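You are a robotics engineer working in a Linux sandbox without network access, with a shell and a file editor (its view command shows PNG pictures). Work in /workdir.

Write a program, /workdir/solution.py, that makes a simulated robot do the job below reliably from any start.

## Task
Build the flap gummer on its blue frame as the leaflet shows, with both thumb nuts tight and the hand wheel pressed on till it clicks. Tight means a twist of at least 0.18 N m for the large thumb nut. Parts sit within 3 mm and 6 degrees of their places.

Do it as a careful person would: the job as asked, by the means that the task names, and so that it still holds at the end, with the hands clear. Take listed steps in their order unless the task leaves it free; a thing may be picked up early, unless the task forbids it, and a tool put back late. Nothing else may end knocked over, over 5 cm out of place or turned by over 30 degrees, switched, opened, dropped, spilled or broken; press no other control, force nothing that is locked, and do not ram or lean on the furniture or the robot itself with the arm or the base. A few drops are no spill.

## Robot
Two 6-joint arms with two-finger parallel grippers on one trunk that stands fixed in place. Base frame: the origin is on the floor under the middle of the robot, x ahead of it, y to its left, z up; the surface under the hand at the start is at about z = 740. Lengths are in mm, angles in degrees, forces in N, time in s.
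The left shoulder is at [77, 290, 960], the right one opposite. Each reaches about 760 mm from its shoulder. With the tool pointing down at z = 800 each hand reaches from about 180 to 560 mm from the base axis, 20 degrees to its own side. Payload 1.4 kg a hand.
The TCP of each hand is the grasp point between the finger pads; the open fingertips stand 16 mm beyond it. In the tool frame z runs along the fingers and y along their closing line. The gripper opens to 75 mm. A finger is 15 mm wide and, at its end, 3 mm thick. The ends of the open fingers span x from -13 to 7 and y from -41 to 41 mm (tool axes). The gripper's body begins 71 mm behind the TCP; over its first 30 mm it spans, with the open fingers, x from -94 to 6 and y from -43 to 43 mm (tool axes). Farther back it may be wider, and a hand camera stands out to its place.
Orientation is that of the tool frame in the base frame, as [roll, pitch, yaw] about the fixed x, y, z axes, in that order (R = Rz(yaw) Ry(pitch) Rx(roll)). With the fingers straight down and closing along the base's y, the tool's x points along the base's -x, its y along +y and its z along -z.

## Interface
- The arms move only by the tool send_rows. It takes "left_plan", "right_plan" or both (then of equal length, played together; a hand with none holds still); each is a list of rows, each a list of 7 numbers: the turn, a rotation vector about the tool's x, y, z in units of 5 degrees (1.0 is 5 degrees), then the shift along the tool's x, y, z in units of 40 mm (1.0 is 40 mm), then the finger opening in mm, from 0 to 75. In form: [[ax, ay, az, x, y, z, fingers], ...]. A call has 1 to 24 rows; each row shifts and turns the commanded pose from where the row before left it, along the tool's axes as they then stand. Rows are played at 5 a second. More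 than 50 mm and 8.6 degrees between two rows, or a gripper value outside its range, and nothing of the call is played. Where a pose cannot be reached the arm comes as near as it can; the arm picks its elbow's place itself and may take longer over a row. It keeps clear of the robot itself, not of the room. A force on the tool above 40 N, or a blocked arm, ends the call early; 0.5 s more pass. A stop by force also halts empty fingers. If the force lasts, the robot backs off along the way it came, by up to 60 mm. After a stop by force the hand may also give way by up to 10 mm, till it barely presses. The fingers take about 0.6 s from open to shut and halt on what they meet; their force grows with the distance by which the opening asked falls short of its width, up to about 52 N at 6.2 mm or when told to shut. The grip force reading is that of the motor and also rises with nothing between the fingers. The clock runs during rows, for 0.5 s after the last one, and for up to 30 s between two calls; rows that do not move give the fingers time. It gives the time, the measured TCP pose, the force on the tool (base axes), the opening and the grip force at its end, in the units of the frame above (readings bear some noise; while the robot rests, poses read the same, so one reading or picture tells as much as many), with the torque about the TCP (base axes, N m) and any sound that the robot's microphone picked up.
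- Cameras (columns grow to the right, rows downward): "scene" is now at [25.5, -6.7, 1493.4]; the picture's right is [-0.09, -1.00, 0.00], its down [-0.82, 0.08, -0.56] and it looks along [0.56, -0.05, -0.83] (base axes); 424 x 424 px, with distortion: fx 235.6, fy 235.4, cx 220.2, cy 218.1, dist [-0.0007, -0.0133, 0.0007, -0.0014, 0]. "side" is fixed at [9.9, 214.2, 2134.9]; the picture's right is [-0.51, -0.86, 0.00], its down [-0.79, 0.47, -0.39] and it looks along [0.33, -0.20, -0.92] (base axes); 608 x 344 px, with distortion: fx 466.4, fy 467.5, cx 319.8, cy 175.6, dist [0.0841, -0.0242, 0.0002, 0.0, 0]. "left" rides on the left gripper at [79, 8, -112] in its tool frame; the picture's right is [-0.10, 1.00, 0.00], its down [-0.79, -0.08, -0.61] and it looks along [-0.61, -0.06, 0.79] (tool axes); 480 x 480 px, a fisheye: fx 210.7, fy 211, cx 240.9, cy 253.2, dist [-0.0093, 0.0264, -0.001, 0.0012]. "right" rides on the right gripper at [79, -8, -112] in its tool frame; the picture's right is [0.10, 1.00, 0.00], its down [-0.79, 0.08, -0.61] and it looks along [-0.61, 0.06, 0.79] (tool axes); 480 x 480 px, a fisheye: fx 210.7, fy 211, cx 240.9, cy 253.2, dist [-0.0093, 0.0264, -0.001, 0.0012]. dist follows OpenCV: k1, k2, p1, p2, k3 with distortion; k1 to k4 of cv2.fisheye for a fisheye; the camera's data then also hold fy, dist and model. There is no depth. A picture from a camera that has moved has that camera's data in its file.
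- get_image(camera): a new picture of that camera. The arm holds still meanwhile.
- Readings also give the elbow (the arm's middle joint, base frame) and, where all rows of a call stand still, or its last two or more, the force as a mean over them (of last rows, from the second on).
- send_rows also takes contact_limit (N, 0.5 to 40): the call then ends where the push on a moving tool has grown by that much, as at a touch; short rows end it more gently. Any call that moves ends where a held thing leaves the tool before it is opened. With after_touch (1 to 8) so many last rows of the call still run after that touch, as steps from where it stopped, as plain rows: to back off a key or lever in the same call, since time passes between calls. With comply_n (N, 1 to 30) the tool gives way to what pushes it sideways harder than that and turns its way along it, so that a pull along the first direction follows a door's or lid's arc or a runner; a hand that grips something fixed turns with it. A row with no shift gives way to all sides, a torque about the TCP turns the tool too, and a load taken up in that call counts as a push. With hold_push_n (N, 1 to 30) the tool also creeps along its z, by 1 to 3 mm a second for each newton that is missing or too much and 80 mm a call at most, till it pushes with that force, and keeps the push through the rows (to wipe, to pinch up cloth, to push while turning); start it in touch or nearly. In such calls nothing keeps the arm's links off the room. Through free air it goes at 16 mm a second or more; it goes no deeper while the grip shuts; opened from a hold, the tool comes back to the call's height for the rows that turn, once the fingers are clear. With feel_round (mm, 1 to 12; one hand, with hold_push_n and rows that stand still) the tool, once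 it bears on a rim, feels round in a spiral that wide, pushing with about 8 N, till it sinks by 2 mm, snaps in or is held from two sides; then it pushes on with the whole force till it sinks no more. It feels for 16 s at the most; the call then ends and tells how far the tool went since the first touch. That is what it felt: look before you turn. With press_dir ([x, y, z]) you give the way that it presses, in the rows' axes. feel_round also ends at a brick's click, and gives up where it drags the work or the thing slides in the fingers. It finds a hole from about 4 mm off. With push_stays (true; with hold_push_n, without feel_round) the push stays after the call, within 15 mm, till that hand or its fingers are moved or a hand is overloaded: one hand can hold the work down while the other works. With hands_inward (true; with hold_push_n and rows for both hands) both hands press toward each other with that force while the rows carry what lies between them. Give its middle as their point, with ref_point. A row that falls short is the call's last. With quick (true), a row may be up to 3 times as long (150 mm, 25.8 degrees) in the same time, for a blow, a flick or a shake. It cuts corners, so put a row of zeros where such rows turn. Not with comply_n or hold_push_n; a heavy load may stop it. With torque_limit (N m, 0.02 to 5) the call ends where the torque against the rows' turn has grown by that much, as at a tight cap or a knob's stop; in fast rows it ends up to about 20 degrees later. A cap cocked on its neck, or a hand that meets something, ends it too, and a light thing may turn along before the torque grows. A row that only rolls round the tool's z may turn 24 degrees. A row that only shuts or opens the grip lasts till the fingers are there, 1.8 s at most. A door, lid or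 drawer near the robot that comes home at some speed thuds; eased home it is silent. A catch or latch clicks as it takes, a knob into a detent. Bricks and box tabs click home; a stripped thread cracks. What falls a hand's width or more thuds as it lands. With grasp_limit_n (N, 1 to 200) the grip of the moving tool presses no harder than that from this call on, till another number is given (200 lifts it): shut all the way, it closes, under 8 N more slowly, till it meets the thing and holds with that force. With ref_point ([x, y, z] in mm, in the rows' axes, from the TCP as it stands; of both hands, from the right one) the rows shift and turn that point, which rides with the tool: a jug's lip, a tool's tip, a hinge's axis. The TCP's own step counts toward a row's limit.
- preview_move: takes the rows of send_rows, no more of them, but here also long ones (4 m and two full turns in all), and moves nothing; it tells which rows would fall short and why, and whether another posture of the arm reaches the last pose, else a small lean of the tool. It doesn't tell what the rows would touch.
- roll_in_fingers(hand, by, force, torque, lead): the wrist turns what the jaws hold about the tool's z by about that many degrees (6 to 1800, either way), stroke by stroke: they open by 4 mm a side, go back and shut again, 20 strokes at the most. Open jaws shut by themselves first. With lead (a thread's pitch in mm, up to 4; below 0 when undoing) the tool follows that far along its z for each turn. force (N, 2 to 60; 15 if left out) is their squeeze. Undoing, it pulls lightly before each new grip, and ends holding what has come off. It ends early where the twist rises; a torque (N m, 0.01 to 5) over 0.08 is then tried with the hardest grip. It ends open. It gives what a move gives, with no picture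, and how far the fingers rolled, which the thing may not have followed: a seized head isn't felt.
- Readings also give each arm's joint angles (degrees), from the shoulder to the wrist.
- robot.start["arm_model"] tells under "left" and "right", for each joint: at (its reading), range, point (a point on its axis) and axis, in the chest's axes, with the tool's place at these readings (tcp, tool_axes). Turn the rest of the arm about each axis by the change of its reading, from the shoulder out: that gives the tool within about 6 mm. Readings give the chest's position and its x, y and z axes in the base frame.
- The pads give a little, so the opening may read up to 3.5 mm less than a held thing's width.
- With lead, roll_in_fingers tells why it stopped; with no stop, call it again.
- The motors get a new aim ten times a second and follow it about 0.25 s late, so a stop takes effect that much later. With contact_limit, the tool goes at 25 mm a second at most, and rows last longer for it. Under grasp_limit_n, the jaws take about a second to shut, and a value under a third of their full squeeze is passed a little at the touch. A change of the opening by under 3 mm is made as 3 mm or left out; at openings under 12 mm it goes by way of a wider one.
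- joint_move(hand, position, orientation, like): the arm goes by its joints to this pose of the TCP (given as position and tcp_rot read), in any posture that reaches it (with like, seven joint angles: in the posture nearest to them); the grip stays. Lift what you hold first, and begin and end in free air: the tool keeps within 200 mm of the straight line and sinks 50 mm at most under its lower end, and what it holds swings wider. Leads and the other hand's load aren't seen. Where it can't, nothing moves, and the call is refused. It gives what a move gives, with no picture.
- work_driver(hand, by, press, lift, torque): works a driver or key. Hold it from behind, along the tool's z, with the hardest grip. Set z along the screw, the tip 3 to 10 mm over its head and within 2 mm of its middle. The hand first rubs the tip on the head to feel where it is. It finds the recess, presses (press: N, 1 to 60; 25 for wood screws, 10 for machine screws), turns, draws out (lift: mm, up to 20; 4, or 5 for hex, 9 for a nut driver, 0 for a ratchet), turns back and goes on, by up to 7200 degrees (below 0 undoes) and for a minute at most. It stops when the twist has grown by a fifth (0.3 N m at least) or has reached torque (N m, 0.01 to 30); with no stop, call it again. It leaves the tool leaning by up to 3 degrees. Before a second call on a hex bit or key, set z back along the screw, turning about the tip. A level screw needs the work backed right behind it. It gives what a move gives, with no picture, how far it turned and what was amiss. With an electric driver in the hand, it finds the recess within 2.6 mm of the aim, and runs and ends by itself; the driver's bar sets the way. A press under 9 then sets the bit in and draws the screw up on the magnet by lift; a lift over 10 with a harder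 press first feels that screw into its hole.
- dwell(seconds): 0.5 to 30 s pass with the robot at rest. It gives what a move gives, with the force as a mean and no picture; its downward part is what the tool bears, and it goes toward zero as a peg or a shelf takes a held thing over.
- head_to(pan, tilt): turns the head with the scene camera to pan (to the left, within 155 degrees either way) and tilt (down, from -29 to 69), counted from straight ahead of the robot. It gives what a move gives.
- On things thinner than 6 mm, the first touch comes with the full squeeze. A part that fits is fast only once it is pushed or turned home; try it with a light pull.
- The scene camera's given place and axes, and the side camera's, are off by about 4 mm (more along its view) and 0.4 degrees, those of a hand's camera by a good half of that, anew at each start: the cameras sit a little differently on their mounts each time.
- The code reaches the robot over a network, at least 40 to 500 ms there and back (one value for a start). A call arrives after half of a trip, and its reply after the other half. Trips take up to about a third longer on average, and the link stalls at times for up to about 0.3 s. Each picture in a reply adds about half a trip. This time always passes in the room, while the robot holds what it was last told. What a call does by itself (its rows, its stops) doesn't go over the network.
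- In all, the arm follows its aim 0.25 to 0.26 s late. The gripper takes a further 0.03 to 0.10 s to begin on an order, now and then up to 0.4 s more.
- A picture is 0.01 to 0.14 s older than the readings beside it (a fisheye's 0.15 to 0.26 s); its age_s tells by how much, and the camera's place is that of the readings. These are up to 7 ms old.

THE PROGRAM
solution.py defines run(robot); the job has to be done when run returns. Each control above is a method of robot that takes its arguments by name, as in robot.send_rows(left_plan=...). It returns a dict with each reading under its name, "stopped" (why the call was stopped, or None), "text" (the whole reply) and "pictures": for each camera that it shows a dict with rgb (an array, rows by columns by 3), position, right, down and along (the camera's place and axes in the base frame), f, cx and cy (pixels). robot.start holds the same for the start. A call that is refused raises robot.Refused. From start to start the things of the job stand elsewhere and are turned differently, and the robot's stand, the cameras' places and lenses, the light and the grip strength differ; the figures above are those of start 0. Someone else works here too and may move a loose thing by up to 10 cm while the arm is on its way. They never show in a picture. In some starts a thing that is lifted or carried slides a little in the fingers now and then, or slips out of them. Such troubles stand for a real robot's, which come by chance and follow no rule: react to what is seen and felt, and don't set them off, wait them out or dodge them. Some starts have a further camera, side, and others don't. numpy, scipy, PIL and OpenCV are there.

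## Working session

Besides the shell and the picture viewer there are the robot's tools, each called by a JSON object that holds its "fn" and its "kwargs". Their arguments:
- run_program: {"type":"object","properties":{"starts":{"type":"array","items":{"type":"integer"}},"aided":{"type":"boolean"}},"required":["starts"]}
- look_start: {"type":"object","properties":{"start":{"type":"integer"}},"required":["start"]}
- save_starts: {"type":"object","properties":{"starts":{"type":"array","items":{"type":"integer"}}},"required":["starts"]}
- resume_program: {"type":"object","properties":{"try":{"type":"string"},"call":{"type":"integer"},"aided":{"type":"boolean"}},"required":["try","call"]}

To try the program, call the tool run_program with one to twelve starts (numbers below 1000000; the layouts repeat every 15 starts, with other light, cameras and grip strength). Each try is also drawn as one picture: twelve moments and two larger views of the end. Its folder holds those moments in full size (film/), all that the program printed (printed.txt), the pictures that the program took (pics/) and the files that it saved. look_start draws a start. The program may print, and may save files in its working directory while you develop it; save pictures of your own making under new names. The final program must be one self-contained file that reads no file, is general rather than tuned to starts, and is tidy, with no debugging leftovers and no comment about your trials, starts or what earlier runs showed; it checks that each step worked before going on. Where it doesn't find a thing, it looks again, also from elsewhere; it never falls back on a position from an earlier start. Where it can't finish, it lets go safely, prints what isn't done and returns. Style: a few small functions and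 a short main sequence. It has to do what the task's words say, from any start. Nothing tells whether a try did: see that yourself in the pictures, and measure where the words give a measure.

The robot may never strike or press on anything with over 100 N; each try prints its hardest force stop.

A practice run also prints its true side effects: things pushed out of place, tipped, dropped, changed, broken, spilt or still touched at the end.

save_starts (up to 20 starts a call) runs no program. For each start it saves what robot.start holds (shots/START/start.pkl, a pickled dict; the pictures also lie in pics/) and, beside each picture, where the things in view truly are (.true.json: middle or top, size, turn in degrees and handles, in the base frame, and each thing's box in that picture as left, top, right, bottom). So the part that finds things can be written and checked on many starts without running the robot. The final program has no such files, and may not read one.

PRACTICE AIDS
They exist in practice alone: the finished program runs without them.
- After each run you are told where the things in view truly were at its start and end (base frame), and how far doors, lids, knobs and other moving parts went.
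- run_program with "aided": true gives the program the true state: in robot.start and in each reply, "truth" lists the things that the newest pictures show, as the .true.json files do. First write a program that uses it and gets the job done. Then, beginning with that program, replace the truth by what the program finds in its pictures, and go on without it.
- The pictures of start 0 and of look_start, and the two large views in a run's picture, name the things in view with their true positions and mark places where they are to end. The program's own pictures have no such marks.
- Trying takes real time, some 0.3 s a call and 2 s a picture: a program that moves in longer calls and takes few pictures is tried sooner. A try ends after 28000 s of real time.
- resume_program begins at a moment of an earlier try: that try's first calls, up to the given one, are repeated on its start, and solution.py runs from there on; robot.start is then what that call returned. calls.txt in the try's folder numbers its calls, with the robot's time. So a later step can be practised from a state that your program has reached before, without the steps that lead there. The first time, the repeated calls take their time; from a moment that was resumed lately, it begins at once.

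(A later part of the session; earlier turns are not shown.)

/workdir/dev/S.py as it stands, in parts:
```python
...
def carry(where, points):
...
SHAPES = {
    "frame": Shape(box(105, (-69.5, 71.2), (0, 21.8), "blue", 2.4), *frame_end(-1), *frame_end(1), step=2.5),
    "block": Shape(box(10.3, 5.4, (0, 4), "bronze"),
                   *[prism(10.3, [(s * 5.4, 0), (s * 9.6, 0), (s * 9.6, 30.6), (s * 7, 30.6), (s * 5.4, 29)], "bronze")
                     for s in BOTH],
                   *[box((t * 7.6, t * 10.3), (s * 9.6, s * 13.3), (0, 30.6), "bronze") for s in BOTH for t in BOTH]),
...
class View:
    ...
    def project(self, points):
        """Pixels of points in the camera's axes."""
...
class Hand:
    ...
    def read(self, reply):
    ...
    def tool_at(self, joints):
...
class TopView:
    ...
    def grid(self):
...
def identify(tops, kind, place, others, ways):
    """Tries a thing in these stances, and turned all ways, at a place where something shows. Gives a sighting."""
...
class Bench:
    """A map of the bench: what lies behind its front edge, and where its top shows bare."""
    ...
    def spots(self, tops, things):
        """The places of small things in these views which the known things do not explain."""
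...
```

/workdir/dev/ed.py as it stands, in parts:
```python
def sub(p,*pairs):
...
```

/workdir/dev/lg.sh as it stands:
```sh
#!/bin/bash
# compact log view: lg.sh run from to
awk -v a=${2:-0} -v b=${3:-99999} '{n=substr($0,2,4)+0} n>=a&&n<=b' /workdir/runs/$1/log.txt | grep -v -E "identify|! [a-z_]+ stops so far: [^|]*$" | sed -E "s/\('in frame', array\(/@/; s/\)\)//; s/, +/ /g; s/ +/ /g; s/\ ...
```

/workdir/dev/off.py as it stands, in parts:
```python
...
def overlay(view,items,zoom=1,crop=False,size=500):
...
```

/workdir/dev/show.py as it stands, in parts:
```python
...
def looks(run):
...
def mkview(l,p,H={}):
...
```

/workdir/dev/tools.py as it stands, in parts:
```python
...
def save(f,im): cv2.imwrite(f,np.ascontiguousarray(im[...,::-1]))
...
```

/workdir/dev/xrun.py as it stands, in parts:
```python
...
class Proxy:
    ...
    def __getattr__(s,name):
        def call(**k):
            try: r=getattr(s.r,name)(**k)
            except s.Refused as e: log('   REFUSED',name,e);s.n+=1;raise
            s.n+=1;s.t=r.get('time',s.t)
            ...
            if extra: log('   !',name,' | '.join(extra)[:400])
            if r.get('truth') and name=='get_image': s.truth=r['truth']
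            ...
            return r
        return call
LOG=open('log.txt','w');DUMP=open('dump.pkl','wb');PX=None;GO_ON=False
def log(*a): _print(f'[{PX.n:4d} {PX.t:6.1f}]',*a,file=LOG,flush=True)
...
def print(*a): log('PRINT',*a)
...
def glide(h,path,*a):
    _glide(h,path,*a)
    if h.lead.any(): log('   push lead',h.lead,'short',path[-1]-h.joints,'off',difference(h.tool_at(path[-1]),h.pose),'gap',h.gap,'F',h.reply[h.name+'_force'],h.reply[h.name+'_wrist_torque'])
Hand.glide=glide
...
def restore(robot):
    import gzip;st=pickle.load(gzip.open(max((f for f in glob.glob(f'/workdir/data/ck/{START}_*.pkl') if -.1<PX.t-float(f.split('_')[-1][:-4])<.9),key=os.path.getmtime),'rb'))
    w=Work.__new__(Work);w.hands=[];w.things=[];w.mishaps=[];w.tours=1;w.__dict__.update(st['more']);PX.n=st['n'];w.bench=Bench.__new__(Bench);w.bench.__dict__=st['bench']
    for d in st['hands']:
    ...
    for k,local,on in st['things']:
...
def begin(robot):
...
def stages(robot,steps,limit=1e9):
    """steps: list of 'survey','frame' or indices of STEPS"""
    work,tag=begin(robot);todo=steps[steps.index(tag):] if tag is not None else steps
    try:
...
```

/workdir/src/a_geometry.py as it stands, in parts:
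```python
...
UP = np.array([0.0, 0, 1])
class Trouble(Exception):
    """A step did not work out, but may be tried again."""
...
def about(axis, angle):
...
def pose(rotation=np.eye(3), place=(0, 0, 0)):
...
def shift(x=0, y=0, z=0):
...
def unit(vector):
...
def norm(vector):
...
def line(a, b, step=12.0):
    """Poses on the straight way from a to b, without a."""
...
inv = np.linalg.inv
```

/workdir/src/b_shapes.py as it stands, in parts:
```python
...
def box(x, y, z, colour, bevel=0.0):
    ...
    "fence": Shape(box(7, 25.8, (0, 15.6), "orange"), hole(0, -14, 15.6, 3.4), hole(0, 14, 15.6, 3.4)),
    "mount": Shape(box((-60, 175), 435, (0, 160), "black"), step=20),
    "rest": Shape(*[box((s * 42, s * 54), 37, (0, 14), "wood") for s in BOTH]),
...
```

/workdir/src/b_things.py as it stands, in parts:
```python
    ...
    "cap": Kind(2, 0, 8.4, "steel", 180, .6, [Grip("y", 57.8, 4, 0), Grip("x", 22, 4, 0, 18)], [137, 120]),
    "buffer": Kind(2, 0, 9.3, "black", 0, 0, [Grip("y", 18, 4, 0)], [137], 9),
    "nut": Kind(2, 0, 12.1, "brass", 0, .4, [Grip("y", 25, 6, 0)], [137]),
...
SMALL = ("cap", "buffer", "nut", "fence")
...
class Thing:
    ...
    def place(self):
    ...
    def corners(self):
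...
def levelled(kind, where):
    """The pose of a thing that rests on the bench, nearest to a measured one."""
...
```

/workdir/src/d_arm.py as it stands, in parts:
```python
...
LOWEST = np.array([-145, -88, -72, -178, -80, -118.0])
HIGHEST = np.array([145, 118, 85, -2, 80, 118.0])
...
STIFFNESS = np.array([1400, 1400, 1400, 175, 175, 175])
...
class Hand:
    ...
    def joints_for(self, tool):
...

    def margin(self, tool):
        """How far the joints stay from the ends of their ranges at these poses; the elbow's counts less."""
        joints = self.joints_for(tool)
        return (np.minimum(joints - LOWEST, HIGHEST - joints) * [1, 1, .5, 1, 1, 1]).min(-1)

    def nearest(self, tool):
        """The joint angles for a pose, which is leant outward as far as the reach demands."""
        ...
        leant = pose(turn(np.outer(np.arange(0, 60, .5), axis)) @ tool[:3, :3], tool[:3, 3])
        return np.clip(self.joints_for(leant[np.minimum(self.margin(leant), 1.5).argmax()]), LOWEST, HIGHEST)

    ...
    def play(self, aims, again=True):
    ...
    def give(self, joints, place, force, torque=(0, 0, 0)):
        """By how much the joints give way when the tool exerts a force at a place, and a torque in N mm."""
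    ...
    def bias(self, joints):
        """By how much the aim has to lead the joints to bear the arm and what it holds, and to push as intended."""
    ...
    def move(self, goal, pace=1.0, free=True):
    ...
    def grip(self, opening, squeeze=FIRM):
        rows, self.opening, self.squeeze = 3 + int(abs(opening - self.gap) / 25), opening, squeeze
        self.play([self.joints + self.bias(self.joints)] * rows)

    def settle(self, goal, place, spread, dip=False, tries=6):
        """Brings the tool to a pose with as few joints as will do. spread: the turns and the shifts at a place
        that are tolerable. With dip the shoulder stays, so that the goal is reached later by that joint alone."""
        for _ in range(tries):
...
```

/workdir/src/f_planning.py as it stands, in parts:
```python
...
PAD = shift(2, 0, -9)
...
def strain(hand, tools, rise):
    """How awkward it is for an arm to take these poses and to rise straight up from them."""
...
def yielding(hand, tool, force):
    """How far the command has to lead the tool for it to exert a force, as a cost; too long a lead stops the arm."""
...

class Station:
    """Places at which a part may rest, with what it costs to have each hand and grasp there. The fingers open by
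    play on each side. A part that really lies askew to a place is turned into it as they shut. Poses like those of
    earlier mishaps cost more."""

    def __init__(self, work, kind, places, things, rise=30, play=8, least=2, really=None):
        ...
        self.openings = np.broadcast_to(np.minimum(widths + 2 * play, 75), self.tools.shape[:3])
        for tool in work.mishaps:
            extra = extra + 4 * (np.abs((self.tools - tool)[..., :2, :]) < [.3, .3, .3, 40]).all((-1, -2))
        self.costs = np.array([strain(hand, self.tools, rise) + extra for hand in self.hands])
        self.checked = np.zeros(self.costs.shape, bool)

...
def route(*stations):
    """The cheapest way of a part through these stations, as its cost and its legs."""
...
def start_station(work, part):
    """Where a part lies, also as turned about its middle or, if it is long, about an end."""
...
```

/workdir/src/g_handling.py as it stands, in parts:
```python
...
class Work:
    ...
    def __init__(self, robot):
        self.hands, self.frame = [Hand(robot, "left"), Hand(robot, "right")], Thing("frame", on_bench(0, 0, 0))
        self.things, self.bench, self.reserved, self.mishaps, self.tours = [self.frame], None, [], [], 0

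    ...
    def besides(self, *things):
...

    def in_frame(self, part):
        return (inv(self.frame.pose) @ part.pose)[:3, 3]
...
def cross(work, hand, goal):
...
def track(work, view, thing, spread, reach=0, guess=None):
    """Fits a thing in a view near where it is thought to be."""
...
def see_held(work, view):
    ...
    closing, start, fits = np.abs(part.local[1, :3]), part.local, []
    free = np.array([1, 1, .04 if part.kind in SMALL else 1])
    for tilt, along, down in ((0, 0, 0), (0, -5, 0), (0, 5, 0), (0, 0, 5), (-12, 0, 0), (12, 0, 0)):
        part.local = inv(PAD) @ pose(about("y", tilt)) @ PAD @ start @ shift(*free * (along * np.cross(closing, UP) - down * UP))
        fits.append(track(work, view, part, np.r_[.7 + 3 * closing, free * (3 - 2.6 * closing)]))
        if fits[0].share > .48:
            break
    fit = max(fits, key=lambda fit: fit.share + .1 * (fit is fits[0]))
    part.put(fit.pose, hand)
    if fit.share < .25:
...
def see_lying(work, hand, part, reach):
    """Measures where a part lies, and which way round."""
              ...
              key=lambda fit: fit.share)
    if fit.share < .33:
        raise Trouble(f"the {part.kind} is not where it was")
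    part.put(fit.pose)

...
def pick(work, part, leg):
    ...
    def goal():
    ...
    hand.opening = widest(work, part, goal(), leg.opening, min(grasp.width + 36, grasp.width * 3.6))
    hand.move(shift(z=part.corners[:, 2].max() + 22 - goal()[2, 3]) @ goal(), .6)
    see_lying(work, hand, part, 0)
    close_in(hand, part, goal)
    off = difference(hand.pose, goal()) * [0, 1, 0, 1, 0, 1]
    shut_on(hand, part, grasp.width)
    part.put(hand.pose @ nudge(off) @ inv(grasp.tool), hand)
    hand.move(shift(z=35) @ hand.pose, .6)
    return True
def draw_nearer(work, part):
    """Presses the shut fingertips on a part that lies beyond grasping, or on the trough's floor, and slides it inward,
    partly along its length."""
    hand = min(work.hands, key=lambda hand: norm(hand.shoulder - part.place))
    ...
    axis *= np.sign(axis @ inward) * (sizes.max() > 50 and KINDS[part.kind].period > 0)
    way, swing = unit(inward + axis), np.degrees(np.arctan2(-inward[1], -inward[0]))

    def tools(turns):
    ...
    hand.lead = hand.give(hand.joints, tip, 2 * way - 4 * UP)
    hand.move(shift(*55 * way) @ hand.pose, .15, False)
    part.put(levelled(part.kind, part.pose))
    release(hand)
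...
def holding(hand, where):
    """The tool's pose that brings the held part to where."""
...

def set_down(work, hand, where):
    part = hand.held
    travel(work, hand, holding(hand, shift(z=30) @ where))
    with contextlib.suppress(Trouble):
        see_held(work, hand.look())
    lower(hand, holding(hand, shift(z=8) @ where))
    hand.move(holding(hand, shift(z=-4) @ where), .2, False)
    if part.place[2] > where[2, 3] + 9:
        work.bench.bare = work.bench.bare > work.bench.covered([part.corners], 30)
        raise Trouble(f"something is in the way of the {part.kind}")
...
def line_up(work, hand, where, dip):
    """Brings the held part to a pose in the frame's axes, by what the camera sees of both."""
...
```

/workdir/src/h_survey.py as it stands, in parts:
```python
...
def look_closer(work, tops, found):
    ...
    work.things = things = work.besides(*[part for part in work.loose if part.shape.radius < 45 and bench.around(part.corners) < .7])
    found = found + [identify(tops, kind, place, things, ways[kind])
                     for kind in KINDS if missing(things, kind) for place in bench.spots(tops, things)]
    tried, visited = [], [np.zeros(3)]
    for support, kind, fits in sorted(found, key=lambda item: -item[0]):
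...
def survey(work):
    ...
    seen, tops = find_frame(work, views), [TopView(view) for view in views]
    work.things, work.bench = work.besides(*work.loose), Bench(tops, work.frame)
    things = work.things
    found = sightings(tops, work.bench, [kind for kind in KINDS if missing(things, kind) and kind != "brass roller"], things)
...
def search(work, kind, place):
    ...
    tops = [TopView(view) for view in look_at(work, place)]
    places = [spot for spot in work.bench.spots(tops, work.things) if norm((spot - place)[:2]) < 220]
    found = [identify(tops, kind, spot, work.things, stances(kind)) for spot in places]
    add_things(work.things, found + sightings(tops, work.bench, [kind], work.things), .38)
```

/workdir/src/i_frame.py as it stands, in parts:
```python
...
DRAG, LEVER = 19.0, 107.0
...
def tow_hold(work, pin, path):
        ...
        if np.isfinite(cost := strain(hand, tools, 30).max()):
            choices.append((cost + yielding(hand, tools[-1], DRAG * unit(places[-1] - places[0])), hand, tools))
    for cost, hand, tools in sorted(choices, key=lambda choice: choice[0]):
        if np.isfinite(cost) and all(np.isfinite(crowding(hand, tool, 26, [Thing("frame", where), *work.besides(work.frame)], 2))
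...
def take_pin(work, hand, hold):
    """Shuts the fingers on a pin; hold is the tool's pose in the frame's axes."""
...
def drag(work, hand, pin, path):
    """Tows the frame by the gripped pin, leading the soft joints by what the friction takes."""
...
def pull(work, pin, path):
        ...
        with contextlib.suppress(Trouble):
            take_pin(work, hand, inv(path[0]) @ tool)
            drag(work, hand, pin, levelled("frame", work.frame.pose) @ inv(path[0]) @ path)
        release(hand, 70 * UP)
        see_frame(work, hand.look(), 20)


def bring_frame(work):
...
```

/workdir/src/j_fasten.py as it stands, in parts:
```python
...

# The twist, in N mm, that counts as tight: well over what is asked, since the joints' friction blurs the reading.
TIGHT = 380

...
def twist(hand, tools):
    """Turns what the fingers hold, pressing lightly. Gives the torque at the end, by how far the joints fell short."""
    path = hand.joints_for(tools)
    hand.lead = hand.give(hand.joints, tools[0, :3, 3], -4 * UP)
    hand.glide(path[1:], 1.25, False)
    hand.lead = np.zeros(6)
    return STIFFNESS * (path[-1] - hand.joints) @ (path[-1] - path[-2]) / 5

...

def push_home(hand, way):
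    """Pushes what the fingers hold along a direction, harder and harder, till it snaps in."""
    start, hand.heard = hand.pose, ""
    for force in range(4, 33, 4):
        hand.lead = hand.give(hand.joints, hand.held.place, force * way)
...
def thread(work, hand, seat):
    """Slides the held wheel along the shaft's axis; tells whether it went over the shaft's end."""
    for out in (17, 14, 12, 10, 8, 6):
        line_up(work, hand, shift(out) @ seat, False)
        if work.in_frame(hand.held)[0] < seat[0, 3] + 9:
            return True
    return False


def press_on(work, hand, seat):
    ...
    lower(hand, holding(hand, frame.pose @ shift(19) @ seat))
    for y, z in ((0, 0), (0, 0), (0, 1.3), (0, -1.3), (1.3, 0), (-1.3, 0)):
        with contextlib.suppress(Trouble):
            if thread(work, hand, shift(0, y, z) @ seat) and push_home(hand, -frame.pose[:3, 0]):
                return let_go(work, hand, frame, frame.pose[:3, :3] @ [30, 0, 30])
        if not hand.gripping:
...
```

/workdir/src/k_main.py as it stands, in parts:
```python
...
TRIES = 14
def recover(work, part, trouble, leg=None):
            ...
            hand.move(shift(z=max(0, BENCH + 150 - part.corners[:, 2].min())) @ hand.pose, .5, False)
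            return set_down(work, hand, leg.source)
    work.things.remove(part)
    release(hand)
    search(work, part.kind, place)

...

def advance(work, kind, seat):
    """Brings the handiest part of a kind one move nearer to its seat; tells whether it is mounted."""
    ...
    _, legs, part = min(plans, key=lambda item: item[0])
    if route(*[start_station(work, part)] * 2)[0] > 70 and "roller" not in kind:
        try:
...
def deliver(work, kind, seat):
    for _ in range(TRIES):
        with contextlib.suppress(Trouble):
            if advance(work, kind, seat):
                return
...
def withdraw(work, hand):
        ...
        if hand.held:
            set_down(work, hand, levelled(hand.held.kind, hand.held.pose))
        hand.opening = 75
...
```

View /tmp/o.png

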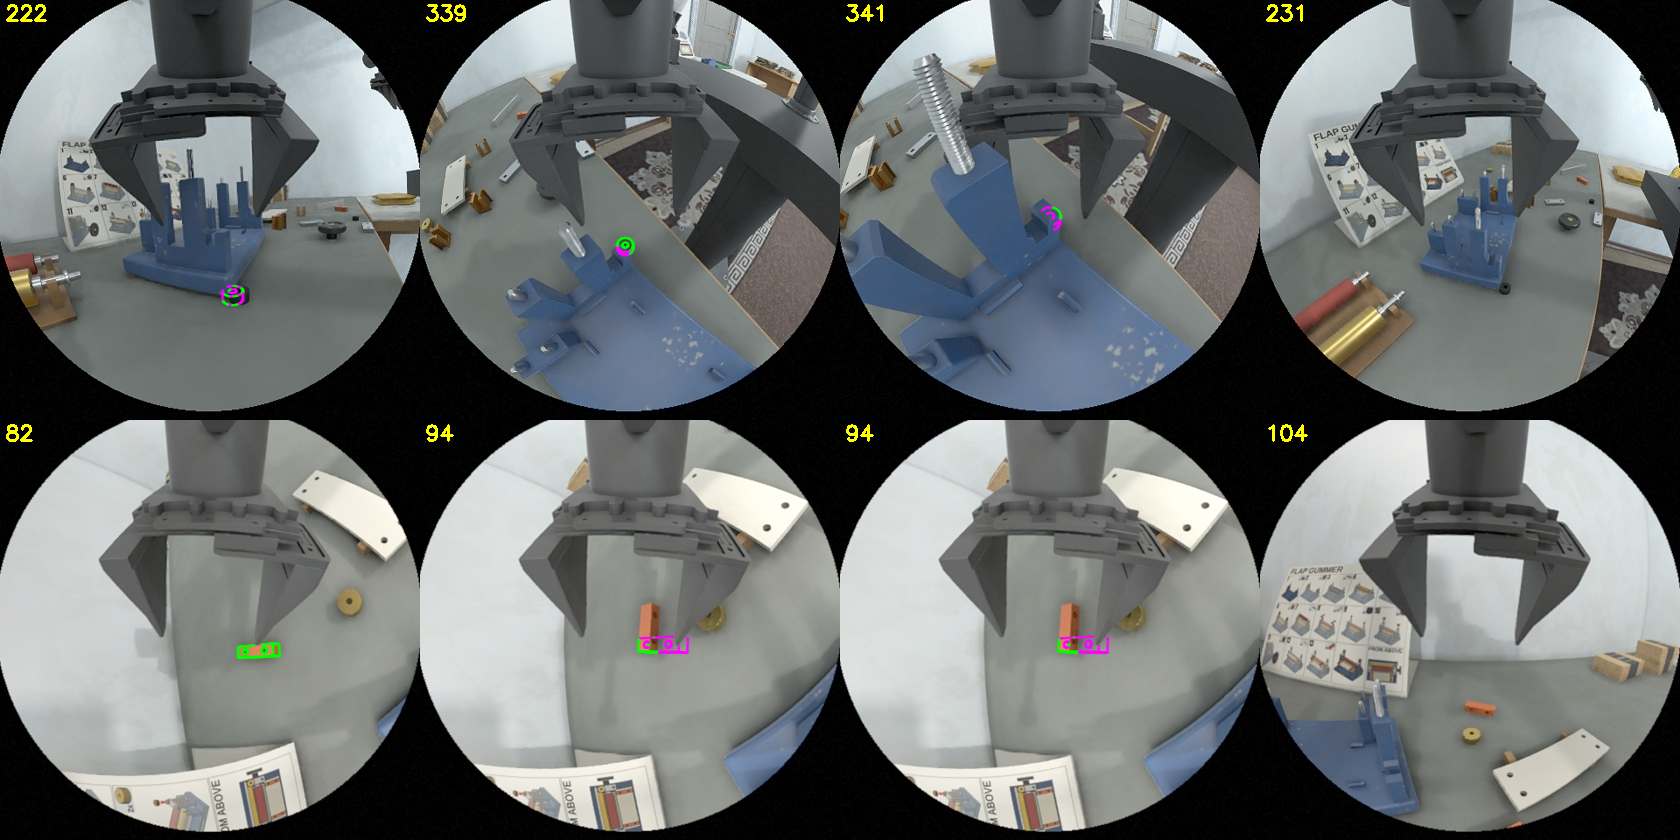

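```bash
cd /workdir; cp -r src src_021
cat > /tmp/e.py <<'E'
from ed import sub
sub('d_arm.py','''    def margin(self, tool):
        """How far the joints stay from the ends of their ranges at these poses; the elbow's counts less."""
        joints = self.joints_for(tool)
        return (np.minimum(joints - LOWEST, HIGHEST - joints) * [1, 1, .5, 1, 1, 1]).min(-1)
''','''    def margin(self, tool, which=slice(6)):
        """How far the joints stay from the ends of their ranges at these poses; the elbow's counts less."""
        joints = self.joints_for(tool)
        return (np.minimum(joints - LOWEST, HIGHEST - joints) * [1, 1, .5, 1, 1, 1])[..., which].min(-1)
''','np.minimum(self.margin(leant), 1.5)','np.minimum(self.margin(leant, slice(1, 4)), 1)',
'''        rows, self.opening, self.squeeze = 3 + int(abs(opening - self.gap) / 25), opening, squeeze
        self.play([self.joints + self.bias(self.joints)] * rows)
''','''        rows, self.opening, self.squeeze = 3 + int(abs(opening - self.gap) / 25), opening, squeeze
        self.play([self.joints + self.bias(self.joints)] * rows)
        for _ in range(3):
            if opening == 0 and self.reply[self.name + "_grip_force"] < .6 * min(squeeze, 40):
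                self.play([self.aim] * 4)
''')
sub('b_things.py','[137], 9)','[137], 11)')
sub('b_shapes.py','box((-60, 175), 435','box((-60, 183), 435')
sub('g_handling.py','''    free = np.array([1, 1, .04 if part.kind in SMALL else 1])
    for tilt, along, down in ((0, 0, 0), (0, -5, 0), (0, 5, 0), (0, 0, 5), (-12, 0, 0), (12, 0, 0)):
        part.local = inv(PAD) @ pose(about("y", tilt)) @ PAD @ start @ shift(*free * (along * np.cross(closing, UP) - down * UP))
        fits.append(track(work, view, part, np.r_[.7 + 3 * closing, free * (3 - 2.6 * closing)]))
        if fits[0].share > .48:
            break
    fit = max(fits, key=lambda fit: fit.share + .1 * (fit is fits[0]))
''','''    free = .04 if part.kind in SMALL else 1
    for tilt, along, down in ((0, 0, 0), (0, -5, 0), (0, 5, 0), (0, 0, 5), (0, 0, -5), (-12, 0, 0), (12, 0, 0)):
        part.local = inv(PAD) @ pose(about("y", free * tilt)) @ PAD @ start @ shift(*along * np.cross(closing, UP) - down * UP)
        fits.append(track(work, view, part, np.r_[.7 + 3 * free * closing, [1, 1, free] * (3 - 2.6 * closing)]))
        if fits[0].share > .44:
            break
    fit = max(fits, key=lambda fit: fit.share * (1.5 if fit is fits[0] else 1))
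''','''    if fit.share < .33:
        raise Trouble(f"the {part.kind} is not where it was")
''','''    if fit.share < (.33 if norm((fit.pose - part.pose)[:2, 3]) < 25 else .45):
        raise Trouble(f"the {part.kind} is not where it was")
''','''    hand.move(shift(z=part.corners[:, 2].max() + 22 - goal()[2, 3]) @ goal(), .6)
    see_lying(work, hand, part, 0)
''','''    try:
        hand.move(shift(z=part.corners[:, 2].max() + 22 - goal()[2, 3]) @ goal(), .6)
        see_lying(work, hand, part, 0)
    except Trouble:
        hand.move(shift(z=75) @ goal())
        see_lying(work, hand, part, 0)
''','''    """Presses the shut fingertips on a part that lies beyond grasping, or on the trough's floor, and slides it inward,
    partly along its length."""''','''    """Presses the shut fingertips on a part that lies too far off, or on the trough's floor, and slides it inward,
    partly along its length, and mostly so if it is narrow enough to topple."""''',
'''    way, swing = unit(inward + axis), np.degrees(np.arctan2(-inward[1], -inward[0]))
''','''    way, swing = unit(inward + axis * (3.5 if sizes[2] > sizes[:2].min() else 1)), np.degrees(np.arctan2(-inward[1], -inward[0]))
''','''    hand.move(shift(*55 * way) @ hand.pose, .15, False)
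''','''    for stage in line(hand.pose, shift(*way * (40 if part.kind == "table" else 60)) @ hand.pose, 20):
        hand.move(stage, .15, False)
''','''def set_down(work, hand, where):
    part = hand.held
''','''def set_down(work, hand, where, anyhow=False):
    """Sets the held part on the bench, unless it meets something well above it."""
    part = hand.held
''','''    hand.move(holding(hand, shift(z=-4) @ where), .2, False)
    if part.place[2] > where[2, 3] + 9:
''','''    hand.move(holding(hand, shift(z=-7) @ where), .2, False)
    if part.place[2] > where[2, 3] + 14 and not anyhow:
''')
sub('k_main.py','return set_down(work, hand, leg.source)','return set_down(work, hand, leg.source, True)',
'levelled(hand.held.kind, hand.held.pose))','levelled(hand.held.kind, hand.held.pose), True)',
'def advance(work, kind, seat):','def advance(work, kind, seat, attempt):',
'''    if route(*[start_station(work, part)] * 2)[0] > 70 and "roller" not in kind:''',
'''    far = min(norm((hand.shoulder - part.place)[:2]) for hand in work.hands) > 600 and "roller" not in kind
    if far and route(*[start_station(work, part)] * 2)[0] > (30 if kind in ("cap", "nut", "trough") and attempt < 3 else 70):''',
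'''    for _ in range(TRIES):
        with contextlib.suppress(Trouble):
            if advance(work, kind, seat):''','''    for attempt in range(TRIES):
        with contextlib.suppress(Trouble):
            if advance(work, kind, seat, attempt):''',
'''    work.things.remove(part)
''','''    work.things.remove(part)
    work.lost.append(place)
''')
sub('g_handling.py','''self.bench, self.reserved, self.mishaps, self.tours = [self.frame], None, [], [], 0''','''self.bench, self.reserved, self.mishaps, self.lost, self.tours = [self.frame], None, [], [], [], 0''')
sub('h_survey.py','''for place in bench.spots(tops, things)]
    tried,''','''for place in [*bench.spots(tops, things), *work.lost[-12:]]]
    tried,''','''    work.things, work.bench = work.besides(*work.loose), Bench(tops, work.frame)
''','''    work.lost = [part.place for part in work.loose] + work.lost[-2:]
    work.things, work.bench = work.besides(*work.loose), Bench(tops, work.frame)
''','''    places = [spot for spot in work.bench.spots(tops, work.things) if norm((spot - place)[:2]) < 220]
''','''    places = [spot for spot in (place, *work.bench.spots(tops, work.things)) if norm((spot - place)[:2]) < 220]
''')
sub('j_fasten.py','''# The twist, in N mm, that counts as tight: well over what is asked, since the joints' friction blurs the reading.
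TIGHT = 380''','''# The twist, in N m, that counts as tight: well over what is asked, since the joints' friction is in the reading.
TIGHT = .36''','''Gives the torque at the end, by how far the joints fell short."""
    path = hand.joints_for(tools)
''','''Gives the torque at the end."""
''','''    hand.glide(path[1:], 1.25, False)''','''    hand.glide(hand.joints_for(tools[1:]), 1.25, False)''',
'''    return STIFFNESS * (path[-1] - hand.joints) @ (path[-1] - path[-2]) / 5''','''    return hand.reply[hand.name + "_wrist_torque"][2]''',
'''    """Slides the held wheel along the shaft's axis; tells whether it went over the shaft's end."""
    for out in (17, 14, 12, 10, 8, 6):
        line_up(work, hand, shift(out) @ seat, False)
        if work.in_frame(hand.held)[0] < seat[0, 3] + 9:
            return True
    return False
''','''    """Rubs the held wheel's hub up and down the shaft's end; tells whether it slid over it."""
    wheel, frame = hand.held, work.frame
    line_up(work, hand, shift(17) @ seat, False)
    for aside, rise in ((0, 0), (0, 0), (0, 6), (0, -7), (.8, 7), (-.8, -7), (0, 7), (1.5, -7), (-1.5, 7), (0, -7), (0, 0)):
        hand.lead = hand.give(hand.joints, wheel.place, -3 * frame.pose[:3, 0])
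        out = work.in_frame(wheel)[0] - seat[0, 3]
        hand.move(holding(hand, frame.pose @ shift(min(out - 2, 13), aside, rise) @ seat), .06, False)
        if work.in_frame(wheel)[0] < seat[0, 3] + 9:
            return True
    return False
''','''    for y, z in ((0, 0), (0, 0), (0, 1.3), (0, -1.3), (1.3, 0), (-1.3, 0)):
        with contextlib.suppress(Trouble):
            if thread(work, hand, shift(0, y, z) @ seat) and push_home(hand, -frame.pose[:3, 0]):
''','''    for _ in range(4):
        with contextlib.suppress(Trouble):
            if thread(work, hand, seat) and push_home(hand, holding(hand, frame.pose @ seat), -frame.pose[:3, 0]):
''','''def push_home(hand, way):
    """Pushes what the fingers hold along a direction, harder and harder, till it snaps in."""
    start, hand.heard = hand.pose, ""
''','''def push_home(hand, goal, way):
    """Pushes what the fingers hold along a direction, harder and harder, till it snaps in."""
    start, hand.heard = pose(goal[:3, :3], hand.pose[:3, 3]), ""
''')
sub('i_frame.py','''            choices.append((cost + yielding(hand, tools[-1], DRAG * unit(places[-1] - places[0])), hand, tools))
''','''            cost += max(yielding(hand, tool, (DRAG + 2) * unit(places[-1] - places[0])) for tool in tools[[0, -1]])
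            choices.append((cost + unlucky(work, tools).max(), hand, tools))
''','''        with contextlib.suppress(Trouble):
            take_pin(work, hand, inv(path[0]) @ tool)
            drag(work, hand, pin, levelled("frame", work.frame.pose) @ inv(path[0]) @ path)
''','''        try:
            take_pin(work, hand, inv(path[0]) @ tool)
            drag(work, hand, pin, levelled("frame", work.frame.pose) @ inv(path[0]) @ path)
        except Trouble:
            work.mishaps.append(hand.pose)
''')
sub('f_planning.py','''        for tool in work.mishaps:
            extra = extra + 4 * (np.abs((self.tools - tool)[..., :2, :]) < [.3, .3, .3, 40]).all((-1, -2))
        self.costs = np.array([strain(hand, self.tools, rise) + extra for hand in self.hands])
''','''        self.costs = np.array([strain(hand, self.tools, rise) for hand in self.hands]) + extra + unlucky(work, self.tools)
''','''class Station:''','''def unlucky(work, tools):
    """A cost for poses like those of earlier mishaps."""
    alikes = [(np.abs((tools - tool)[..., :2, :]) < [.3, .3, .3, 40]).all((-1, -2)) for tool in work.mishaps]
    return 4 * sum(alikes, np.zeros(tools.shape[:-2]))


class Station:''',''' is turned into it as they shut. Poses like those of
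    earlier mishaps cost more."""''',''' is turned into it as they shut."""''')
E
./py /tmp/e.py; grep -n "TIGHT\|twist" dev/xrun.py | cut -c1-120; sed -n 78,86p src/a_geometry.py
```

```text
82:_twist=twist
83:def twist(h,tools):
84:    r=_twist(h,tools);log('   twist %.0f'%r,'arc',5*len(tools)-5,'short',h.joints_for(tools[-1])-h.joints,'T',[round(
def line(a, b, step=12.0):
    """Poses on the straight way from a to b, without a."""
    six = difference(a, b)
    count = int(max(norm(six[3:]) / step, norm(six[:3]) / 4)) + 1
    return [a @ nudge(six * (i + 1) / count) for i in range(count)]


inv = np.linalg.inv
```

```bash
cd /workdir; cat > /tmp/e.py <<'E'
from ed import sub
sub('g_handling.py','shift(*along * np.cross(closing, UP) - down * UP)','shift(*along * np.cross(closing, UP) - free * down * UP)')
sub('k_main.py','''    work.things.remove(part)
    work.lost.append(place)
''','''    work.forget(part)
''')
sub('g_handling.py','''    def in_frame(self, part):''','''    def forget(self, *parts):
        """Strikes out parts whose places are in doubt; they will be sought there first."""
        self.things = self.besides(*parts)
        self.lost += [(part.kind, part.place) for part in parts]

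    def in_frame(self, part):''')
sub('h_survey.py','''    found = found + [identify(tops, kind, place, things, ways[kind])
                     for kind in KINDS if missing(things, kind) for place in [*bench.spots(tops, things), *work.lost[-12:]]]
''','''    found = found + [identify(tops, kind, place, things, ways[kind]) for kind in KINDS if missing(things, kind)
                     for place in bench.spots(tops, things) + [place for lost, place in work.lost if lost == kind][-5:]]
''','''    work.lost = [part.place for part in work.loose] + work.lost[-2:]
    work.things, work.bench = work.besides(*work.loose), Bench(tops, work.frame)
    things = work.things
''','''    work.forget(*work.loose)
    things, work.bench = work.things, Bench(tops, work.frame)
''')
E
./py /tmp/e.py
python3 - <<'E'
s=open('/workdir/dev/xrun.py').read()
s=s.replace("            try: r=getattr(s.r,name)(**k)\n","            if s.t>HARD: raise SystemError('time limit')\n            try: r=getattr(s.r,name)(**k)\n")
s=s.replace("PX=None;GO_ON=False","PX=None;GO_ON=False;HARD=3300")
s=s.replace("w.mishaps=[];","w.mishaps=[];w.lost=[];").replace("log('   twist %.0f'%r","log('   twist %.2f'%r")
s=s.replace("'gap',h.gap,'F',h.reply[h.name+'_force'],h.reply[h.name+'_wrist_torque'])","'gap',h.gap,'F',h.reply[h.name+'_force'],h.reply[h.name+'_wrist_torque']) if not(h.held and h.held.kind=='wheel') else log('   rub',W.in_frame(h.held),'F',h.reply[h.name+'_force']@W.frame.pose[:3,:3])")
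s=s.replace("    work,tag=begin(robot);","    global W\n    work,tag=begin(robot);W=work;")
open('/workdir/dev/xrun.py','w').write(s)
E
cat > dev/x9.py <<'E'
def run(robot):
    global GO_ON,TRIES,HARD
    GO_ON,TRIES,HARD=True,2,1100
    stages(robot,['survey','frame',14])
E
dev/mk.sh dev/xrun.py dev/x9.py; grep -n "^ *328 \|^ *329 " runs/021_start18/calls.txt | cut -c1-80
```

```text
328:328 682.7 s get_image
329:329 688.0 s send_rows
```

{"fn": "resume_program", "kwargs": {"try": "021_start18", "call": 328, "aided": true}}

```text
start 18: the program ran to its end; ended at 1100 s after 202 calls; force stops 0; side effects: gummer wheel is still touched; picture: runs/022_start18/film.png
truly, at the start (base frame, mm): gummer frame middle [546.0, -4.0, 809.0], turned 13.0 degrees; bearing block middle [349.0, 77.0, 756.0], turned 25.0 degrees; bearing block middle [267.0, 110.0, 756.0], turned -62.0 degrees; bearing block middle [475.0, 140.0, 756.0], turned -151.0 degrees; bearing block middle [326.0, -356.0, 756.0], turned -77.0 degrees; brass gumming roller middle [521.0, 294.0, 766.0], turned -179.0 degrees; red pressure roller middle [601.0, 304.0, 766.0], turned -179.0 degrees; paste trough middle [405.0, 297.0, 751.0], turned -88.0 degrees; wiper bar middle [316.0, 328.0, 751.0], turned -76.0 degrees; feed table middle [595.0, -345.0, 757.0], turned -97.0 degrees; guide fence middle [532.0, -463.0, 748.0], turned -6.0 degrees; cap plate middle [297.0, -7.0, 744.0], turned 32.0 degrees; rubber buffer middle [546.0, -215.0, 745.0], turned 132.0 degrees; guide fence middle [388.0, -497.0, 748.0], turned -162.0 degrees; cap plate middle [471.0, -255.0, 744.0], turned -160.0 degrees; rubber buffer middle [468.0, -366.0, 745.0], turned 134.0 degrees
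truly, at the end (base frame, mm): gummer frame middle [435.0, 6.0, 809.0], turned 87.0 degrees; bearing block middle [416.0, -84.0, 802.0], turned 87.0 degrees; bearing block middle [267.0, 110.0, 756.0], turned -62.0 degrees; bearing block middle [425.0, 96.0, 802.0], turned -93.0 degrees; bearing block middle [326.0, -356.0, 756.0], turned -77.0 degrees; brass gumming roller middle [421.0, 13.0, 796.0], turned -3.0 degrees; red pressure roller middle [601.0, 304.0, 766.0], turned -179.0 degrees; paste trough middle [402.0, 292.0, 751.0], turned -90.0 degrees; wiper bar middle [316.0, 328.0, 751.0], turned -76.0 degrees; feed table middle [595.0, -345.0, 757.0], turned -97.0 degrees; guide fence middle [532.0, -463.0, 748.0], turned -6.0 degrees; cap plate middle [436.0, 445.0, 744.0], turned 89.0 degrees; rubber buffer middle [546.0, -215.0, 745.0], turned 132.0 degrees; guide fence middle [388.0, -497.0, 748.0], turned -162.0 degrees; cap plate middle [471.0, -255.0, 744.0], turned -160.0 degrees; rubber buffer middle [468.0, -366.0, 745.0], turned 134.0 degrees
END SystemError('time limit')
```

```bash
cd /workdir; N=75 W=110 dev/lg.sh 022_start18 337 470 | grep -v "fit frame"; C=1 G=4 S=420 K=wheel ./py dev/show.py 022_start18 344 348 380 420
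```

```text
340 fit wheel 0.51 moved [-0.4 -0.4 0 -6.3 0.2 2.9] @[-0.5 89.8 0.6 140 16.2 73.2] 
342 lower off [0.2 -0.1 0 0.2 -0.5 -0.3] 
343 fit wheel 0.51 moved [-0.2 0.7 0 -4.2 -0.4 0.9] @[-0.4 90.6 0.1 126 14.5 59] 
346 settle 3 calls left [-0.8 0.2 0.3 -0.4 0.1 0.1]
347 fit wheel 0.48 moved [-0.1 0.2 0 -0.3 0 0] @[0 89.4 -0.2 123 15 54.7] 
349 settle 2 calls left [-0.6 0.6 0.5 0 -0.4 -0.3]
350 rub [120.4 15.4 55.6] F [4.1 0.5 -0.5]
351 rub [120.3 15.2 55.7] F [4.8 0.1 -0.3]
352 rub [120.4 16.2 56.2] F [3.6 0.2 -1]
353 rub [120.4 14.9 53] F [6 1 1.4]
354 rub [120.3 16.6 57.1] F [3.9 0.9 -1.6]
355 rub [120.2 14.5 54.4] F [5 1.7 1.9]
356 rub [120.4 15.6 55.6] F [5.3 -2.3 -2.6]
357 rub [120.2 15.4 54.2] F [5.8 -1.1 1.1]
358 rub [120.4 15.4 55.1] F [3.8 -0.5 -2.8]
359 rub [120.2 15 53] F [4.4 0.4 0.6]
360 rub [120.4 14.8 53.4] F [4.1 0.2 -1.5]
360 thread False 
361 lower off [-0.5 0.3 -0.4 -0.6 2 2] 
362 fit wheel 0.50 moved [0.3 0.5 0 -0.9 0 0.2] @[0.8 90.7 0.2 124.1 17.5 53.7] 
367 settle 5 calls left [1 -0.6 0.2 0.3 0.4 0.1]
368 rub [119.2 15.1 54.5] F [3.7 -2.7 -1]
369 rub [119 15.2 54.4] F [4 1.1 -1.3]
370 rub [118.8 15.6 56.1] F [5.2 0.6 -1]
371 rub [110.2 15.9 50] F [0.2 -0.9 -1.1]
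371 thread True 
372 rub [106.2 16.5 50] F [1.9 2.5 -0.7]
373 rub [105 16.2 50.4] F [7.4 -0.4 0.3]
374 rub [103.7 16.4 50.7] F [11.7 -0.1 -0.7]
375 rub [102.4 16.3 50.9] F [16.8 0.4 0.3]
376 rub [101.5 16.6 51] F [20.1 0.8 -0.7]
377 rub [100.2 16.7 51.1] F [23.4 2.3 -0.5]
378 rub [99 16.4 51.6] F [26.3 1.8 -0.3]
379 rub [84.9 19.7 51.6] F [23.7 -1.3 -1.6]
379 push_home False 
381 lower off [-0.5 0.2 -0.6 0.6 1.2 1.8] 
382 fit wheel 0.45 moved [-0.3 0.5 0 -0.5 0.4 0.1] @[0.3 90.7 0.9 123.3 17 54.3] 
388 settle 6 calls left [0.7 -1.7 2 -0.1 -0.2 -0.1]
389 fit wheel 0.48 moved [0.1 0.2 0 -0.3 -0.2 0.1] @[3 91 -0.3 123.2 15.1 54.9] 
390 settle 1 calls left [0.4 -1.9 2 0.2 -0.3 -0]
391 rub [119.5 14.6 53.6] F [5 -1.1 -1.6]
392 rub [119.1 14.8 53.6] F [5.2 0.7 -0.7]
393 rub [119.3 14.5 56.8] F [2.9 0.7 -2.7]
394 rub [111.2 15.7 50] F [0.7 -2.1 -0.7]
394 thread True 
395 rub [106.7 16.3 50.1] F [2.1 -0.1 -1]
396 rub [105.2 16.3 50.5] F [8.2 0.9 0.4]
397 rub [103.9 16.2 50.9] F [13.6 -1.5 -1]
398 rub [102.9 16.6 50.8] F [17 0.9 -0.1]
399 rub [101.9 16.6 51.1] F [20.5 0.7 -0.1]
400 rub [100.7 16.6 51.5] F [22.7 0.5 -0.4]
401 rub [99.3 16.8 51.6] F [27.1 2.3 -0.2]
402 rub [85.4 19.9 51.6] F [22.1 3.5 -1.3]
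402 push_home False 
404 lower off [-0.2 -0.1 -0.5 -0.8 0.7 0.5] 
405 fit wheel 0.45 moved [0 0.6 0 0.8 0.3 -0.1] @[0.2 90.5 0.6 125 16.3 52.7] 
411 settle 6 calls left [1.2 -2 2.4 0.5 0.4 -0.4]
412 fit wheel 0.48 moved [0 0.2 0 -1.2 0.2 0.2] @[3.4 91.4 -0.3 122.8 16 56.1] 
414 settle 2 calls left [0.7 -1.4 2.5 -0.1 -0.3 0.3]
415 rub [118.9 14.2 55.2] F [3.6 -2.4 -1.8]
416 rub [118.7 14 55.2] F [5.3 0.1 -1.3]
417 rub [118.4 15.5 58] F [3.5 -1.3 -2.4]
418 rub [110.4 16.8 51.3] F [-0.1 -0.5 -1]
418 thread True 
419 rub [106.2 16.8 51.8] F [2.9 0.3 -1.4]
```

```bash
cd /workdir; cat > /tmp/a.py <<'E'
from show import *
D,L=looks('022_start18');ims=[]
for n in (340,347,382):
    v=mkview(*L[n]);d=[d for d in D if d[0]=='fit' and d[1]==n and d[7]=='wheel'][0]
    hp=v.hand.tool_at(v.joints)
    if n==340: first=inv(hp)@d[8]
    print(n,'local',(inv(hp)@d[9])[:3,3],'first',first[:3,3])
    ims.append(overlay(v,[(SHAPES['wheel'],d[9],[])],4,True,420).copy())
    ims.append(overlay(v,[(SHAPES['wheel'],hp@first,[])],4,True,420).copy())
save('/tmp/o.png',grid(ims[::2]+ims[1::2],3))
E
./py /tmp/a.py; cat src/c_vision.py | sed -n 60,189p
```

```text
340 local [12.47  0.21 17.34] first [ 9.47  0.   23.55]
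347 local [15.35 -0.1  13.7 ] first [ 9.47  0.   23.55]
382 local [16.17  0.29 12.62] first [ 9.47  0.   23.55]
        return ((pixels > 3) & (pixels < len(self.raw) - 4)).all(-1) & (norm(pixels - self.centre) < 235)

    def hidden(self, pixels):
        """Whether the gripper covers these pixels."""
        mask = np.zeros(self.raw.shape[:2], np.uint8)
        for solid in self.gripper.solids:
            for face in solid.faces:
                cv2.fillConvexPoly(mask, self.project(carry(inv(self.hand.mount), face)).round().astype(np.int32), 1)
        return cv2.remap(cv2.dilate(mask, np.ones((11, 11))), pixels.astype(np.float32), None, cv2.INTER_NEAREST) > 0

    def sample(self, pixels, smooth=cv2.INTER_LINEAR):
        return cv2.remap(self.rgb, pixels.astype(np.float32), None, smooth)

    def scene(self, shape, where, others):
        """The shape, the gripper and such other things as lie in line with the shape, in the camera's axes."""
        if others is None:
            return [(shape, inv(self.pose) @ where)]
        back = inv(self.pose)
        scene = [(s, back @ p) for s, p in [(shape, where), *[(o.shape, o.pose) for o in others]]]
        middles = np.array([carry(p, s.middle)[0] for s, p in scene])
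        sizes = np.arcsin(np.minimum([s.radius for s, _ in scene] / norm(middles), 1))
        near = np.arccos(np.clip(unit(middles) @ unit(middles[0]), -1, 1)) < sizes + sizes[0]
        return [*itertools.compress(scene, near), (self.gripper, inv(self.hand.mount))]


class Edges:
    """The edges of a shape that should show in a view, and the steps of colour that are due across them."""

    def __init__(self, view, shape, where, others, most=800):
        scene = view.scene(shape, where, others)
        self.view, self.pose = view, scene[0][1]
        points, tangents, bevels = shape.outline(inv(self.pose)[:3, 3])
        seen = carry(self.pose, points)
        keep = np.flatnonzero(view.inside(view.project(seen)))
        keep = keep[np.linspace(0, len(keep) - 1, min(len(keep), most)).astype(int)]
        keep = keep[cast(scene, unit(seen[keep]))[0] > norm(seen[keep]) - 1 - 4 * bevels[keep]]
        if len(keep) < 8:
            raise Trouble("the thing is out of sight")
        pixels = view.project(seen[keep])
        across = unit(view.project(seen[keep] + .1 * tangents[keep] @ self.pose[:3, :3].T) - pixels) @ [[0, 1], [-1, 0]]
        gap = (.9 + 95 * bevels[keep] / norm(seen[keep]))[:, None] * across
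        (_, a, facing_a), (_, b, facing_b) = (cast(scene, view.rays(pixels + s * gap)) for s in BOTH)
        real = ((a != b) | ((facing_a * facing_b).sum(1) < .8)) & (a + b > 0) & (a != FINGER) & (b != FINGER)
        if real.sum() < 8:
            raise Trouble("the thing is hidden")
        self.points, self.pixels, self.across = points[keep[real]], pixels[real], across[real]
        step = np.nan_to_num(TINTS[b[real]] - TINTS[a[real]])
        hue = norm(step[:, :2])[:, None]
        self.due = np.where(hue > .3, step * [1, 1, 0] / (.4 * hue ** 2 + 1e-6), np.sign(step) * [0, 0, 6.5])
        self.worth = np.where(self.due.any(1), 1, .5)
        sorts = 64 * np.maximum(a, b)[real] + 4 * np.minimum(a, b)[real] + np.abs(tangents[keep[real]]).argmax(1)
        self.rarity = (np.bincount(sorts)[sorts] + 6.0) ** -.6

    def share(self, weights):
        """How much of the edges these weights stand for; each sort of edge has a say, however short it is."""
        return self.rarity @ weights / (self.rarity @ self.worth + .5)

    def contrast(self, before, after):
        agree = np.clip(np.einsum("ijk,ik->ij", tint(after) - tint(before), self.due), 0, 1)
        step = norm(after - before) / (np.einsum("ijk->ij", after + before) / 3 + .6)
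        return np.where(self.worth[:, None] < 1, .5, agree) * step ** 2 / (step ** 2 + .12 ** 2)

    def search(self, reach):
        """Lists the steps in the picture along each edge's normal, with their weights."""
        offsets = np.arange(-reach - 1.5, reach + 1.6, .5)
        lines = self.pixels[:, None] + offsets[:, None] * self.across[:, None]
        along = (self.across @ [[0, 1], [-1, 0]])[:, None]
        colours = sum(self.view.sample(lines + s * along, cv2.INTER_CUBIC) for s in (-.8, 0, .8)) / 3
        steps = norm(colours[:, 2:] - colours[:, :-2])
        a, b, c = steps[:, 1:-3], steps[:, 2:-2], steps[:, 3:-1]
        peak = (b > a) & (b >= c)
        self.offsets = offsets[3:-3] + peak * .25 * (a - c) / np.minimum(a - 2 * b + c, -1e-6)
        self.weights = peak * self.contrast(colours[:, :-6], colours[:, 6:])

    def match(self, moved, blur):
        weights = self.weights * np.exp(-(self.offsets - moved[:, None]) ** 2 / (2 * blur ** 2))
        best = np.arange(len(moved)), weights.argmax(1)
        return self.offsets[best] - moved, weights[best]

    def slopes(self):
        """How far each edge moves in the picture when the shape turns or shifts in its own axes."""
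        seen = carry(self.pose, self.points)
        slope = np.stack([((self.view.project(seen + .01 * axis) - self.pixels) * self.across).sum(1) * 100
                          for axis in self.pose[:3, :3].T], 1)
        return np.hstack([np.radians(np.cross(self.points, slope)), slope])

    def best_slide(self, reach):
        """The pixel of the edges' middle before and after the slide that lays them best on the picture, and a score."""
        stride = 1 + reach // 12
        slides = np.mgrid[-reach:reach + 1:stride, -reach:reach + 1:stride].reshape(2, -1).T
        sides = (self.view.sample((self.pixels + s * (.5 + .7 * stride) * self.across)[:, None] + slides) for s in BOTH)
        scores = self.share(self.contrast(*sides))
        return self.pixels.mean(0) + [(0, 0), slides[scores.argmax()]], scores.max()


def slide(view, shape, guess, reach, others=()):
    """Moves the shape level by up to about reach, to where its edges agree best with the picture."""
    edges = Edges(view, shape, guess, others, 250)
    middle = carry(guess, edges.points.mean(0))[0] - view.pose[:3, 3]
    pixels, score = edges.best_slide(int(reach * view.focal[0] / norm(middle)) + 1)
    old, new = (ray * middle[2] / min(ray[2], -.1) for ray in view.rays(pixels) @ view.pose[:3, :3].T)
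    return shift(*(new - old)[:2]) @ guess, score


class Fit:
    """A shape's pose as seen in a view, the share of its edges that were found, and how certain the pose is."""

    def __init__(self, view, where, share, certainty):
        self.view, self.in_camera, self.share, self.certainty = view, inv(view.pose) @ where, share, certainty

    @property
    def pose(self):
        return self.view.pose @ self.in_camera


def refine(view, shape, guess, spread, others=(), blurs=(3, 1.5, .8), start=None):
    """Lays the shape's edges on the picture. spread: how far off the guess may be, as turns and shifts in the
    shape's axes."""
    where, trust = guess if start is None else start, np.diag(1 / np.square(spread, dtype=float))
    for blur in blurs:
        edges = Edges(view, shape, where, others)
        edges.search(int(2 * blur + 1.5))
        slopes, strayed, change = edges.slopes(), difference(guess, where), np.zeros(6)
        for narrowing in (1, 1, .8, .8, .6, .6, .6):
            errors, weights = edges.match(slopes @ change, blur * narrowing)
            pull = slopes.T * weights * min(4, 400 / len(weights))
            change += np.linalg.solve(pull @ slopes + trust, pull @ errors - trust @ (change + strayed))
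        where = where @ nudge(change)
    return Fit(view, where, edges.share(edges.match(slopes @ change, 1)[1]), pull @ slopes)
```

View /tmp/o.png

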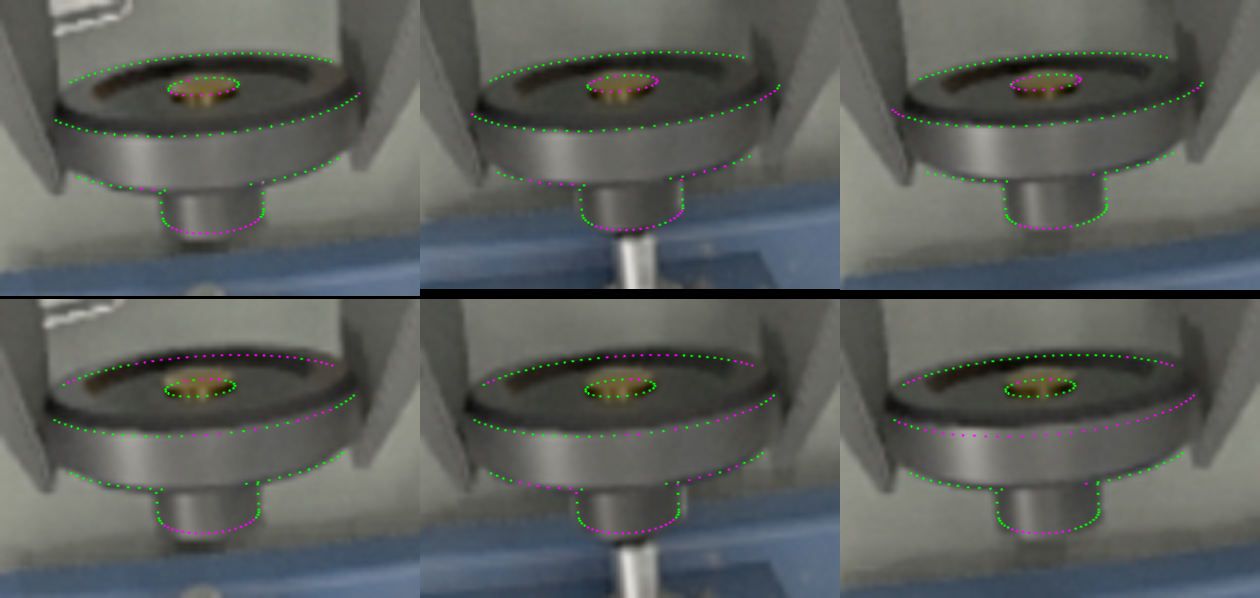

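```bash
cd /workdir; grep -n "^def \|^class " src/b_shapes.py; sed -n '/^def peg/,/^def hole/p' src/b_shapes.py; cat > /tmp/a.py <<'E'
from show import *
D,L=looks('022_start18');ims=[]
for run,ns in (('022_start18',(331,333,340,382)),('021_start53',(281,290))):
  D,L=looks(run)
  for n in ns:
    n=max(k for k in L if k<=n)
    v=mkview(*L[n]);d=[d for d in D if d[0]=='fit' and d[1]==n and d[7]=='wheel'][0]
    c=v.project(carry(inv(v.pose)@d[9],[(0,0,14)]))[0].astype(int)
    im=v.raw[c[1]-36:c[1]+36,c[0]-56:c[0]+56]
    ims.append(cv2.resize((255*(im/255.)**.7).astype(np.uint8),None,fx=5,fy=5,interpolation=cv2.INTER_CUBIC))
save('/tmp/o.png',grid(ims,3))
E
./py /tmp/a.py
```

```text
13:class Solid:
31:class Shape:
61:def span(size):
65:def prism(x, outline, colour, bevel=0.0):
69:def box(x, y, z, colour, bevel=0.0):
74:def circle(radius):
80:def peg(x, y, z, radius, colour):
84:def hole(x, y, z, radius):
88:def axle(x, radius, colour="steel"):
92:def frame_end(s):
109:def finger(s, gap, more=0.0, colour="finger"):
118:def finger_points(gap):
def peg(x, y, z, radius, colour):
    return Solid(*[[(x + u, y + v, end) for u, v in circle(radius)] for end in z], colour)


def hole(x, y, z, radius):
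```

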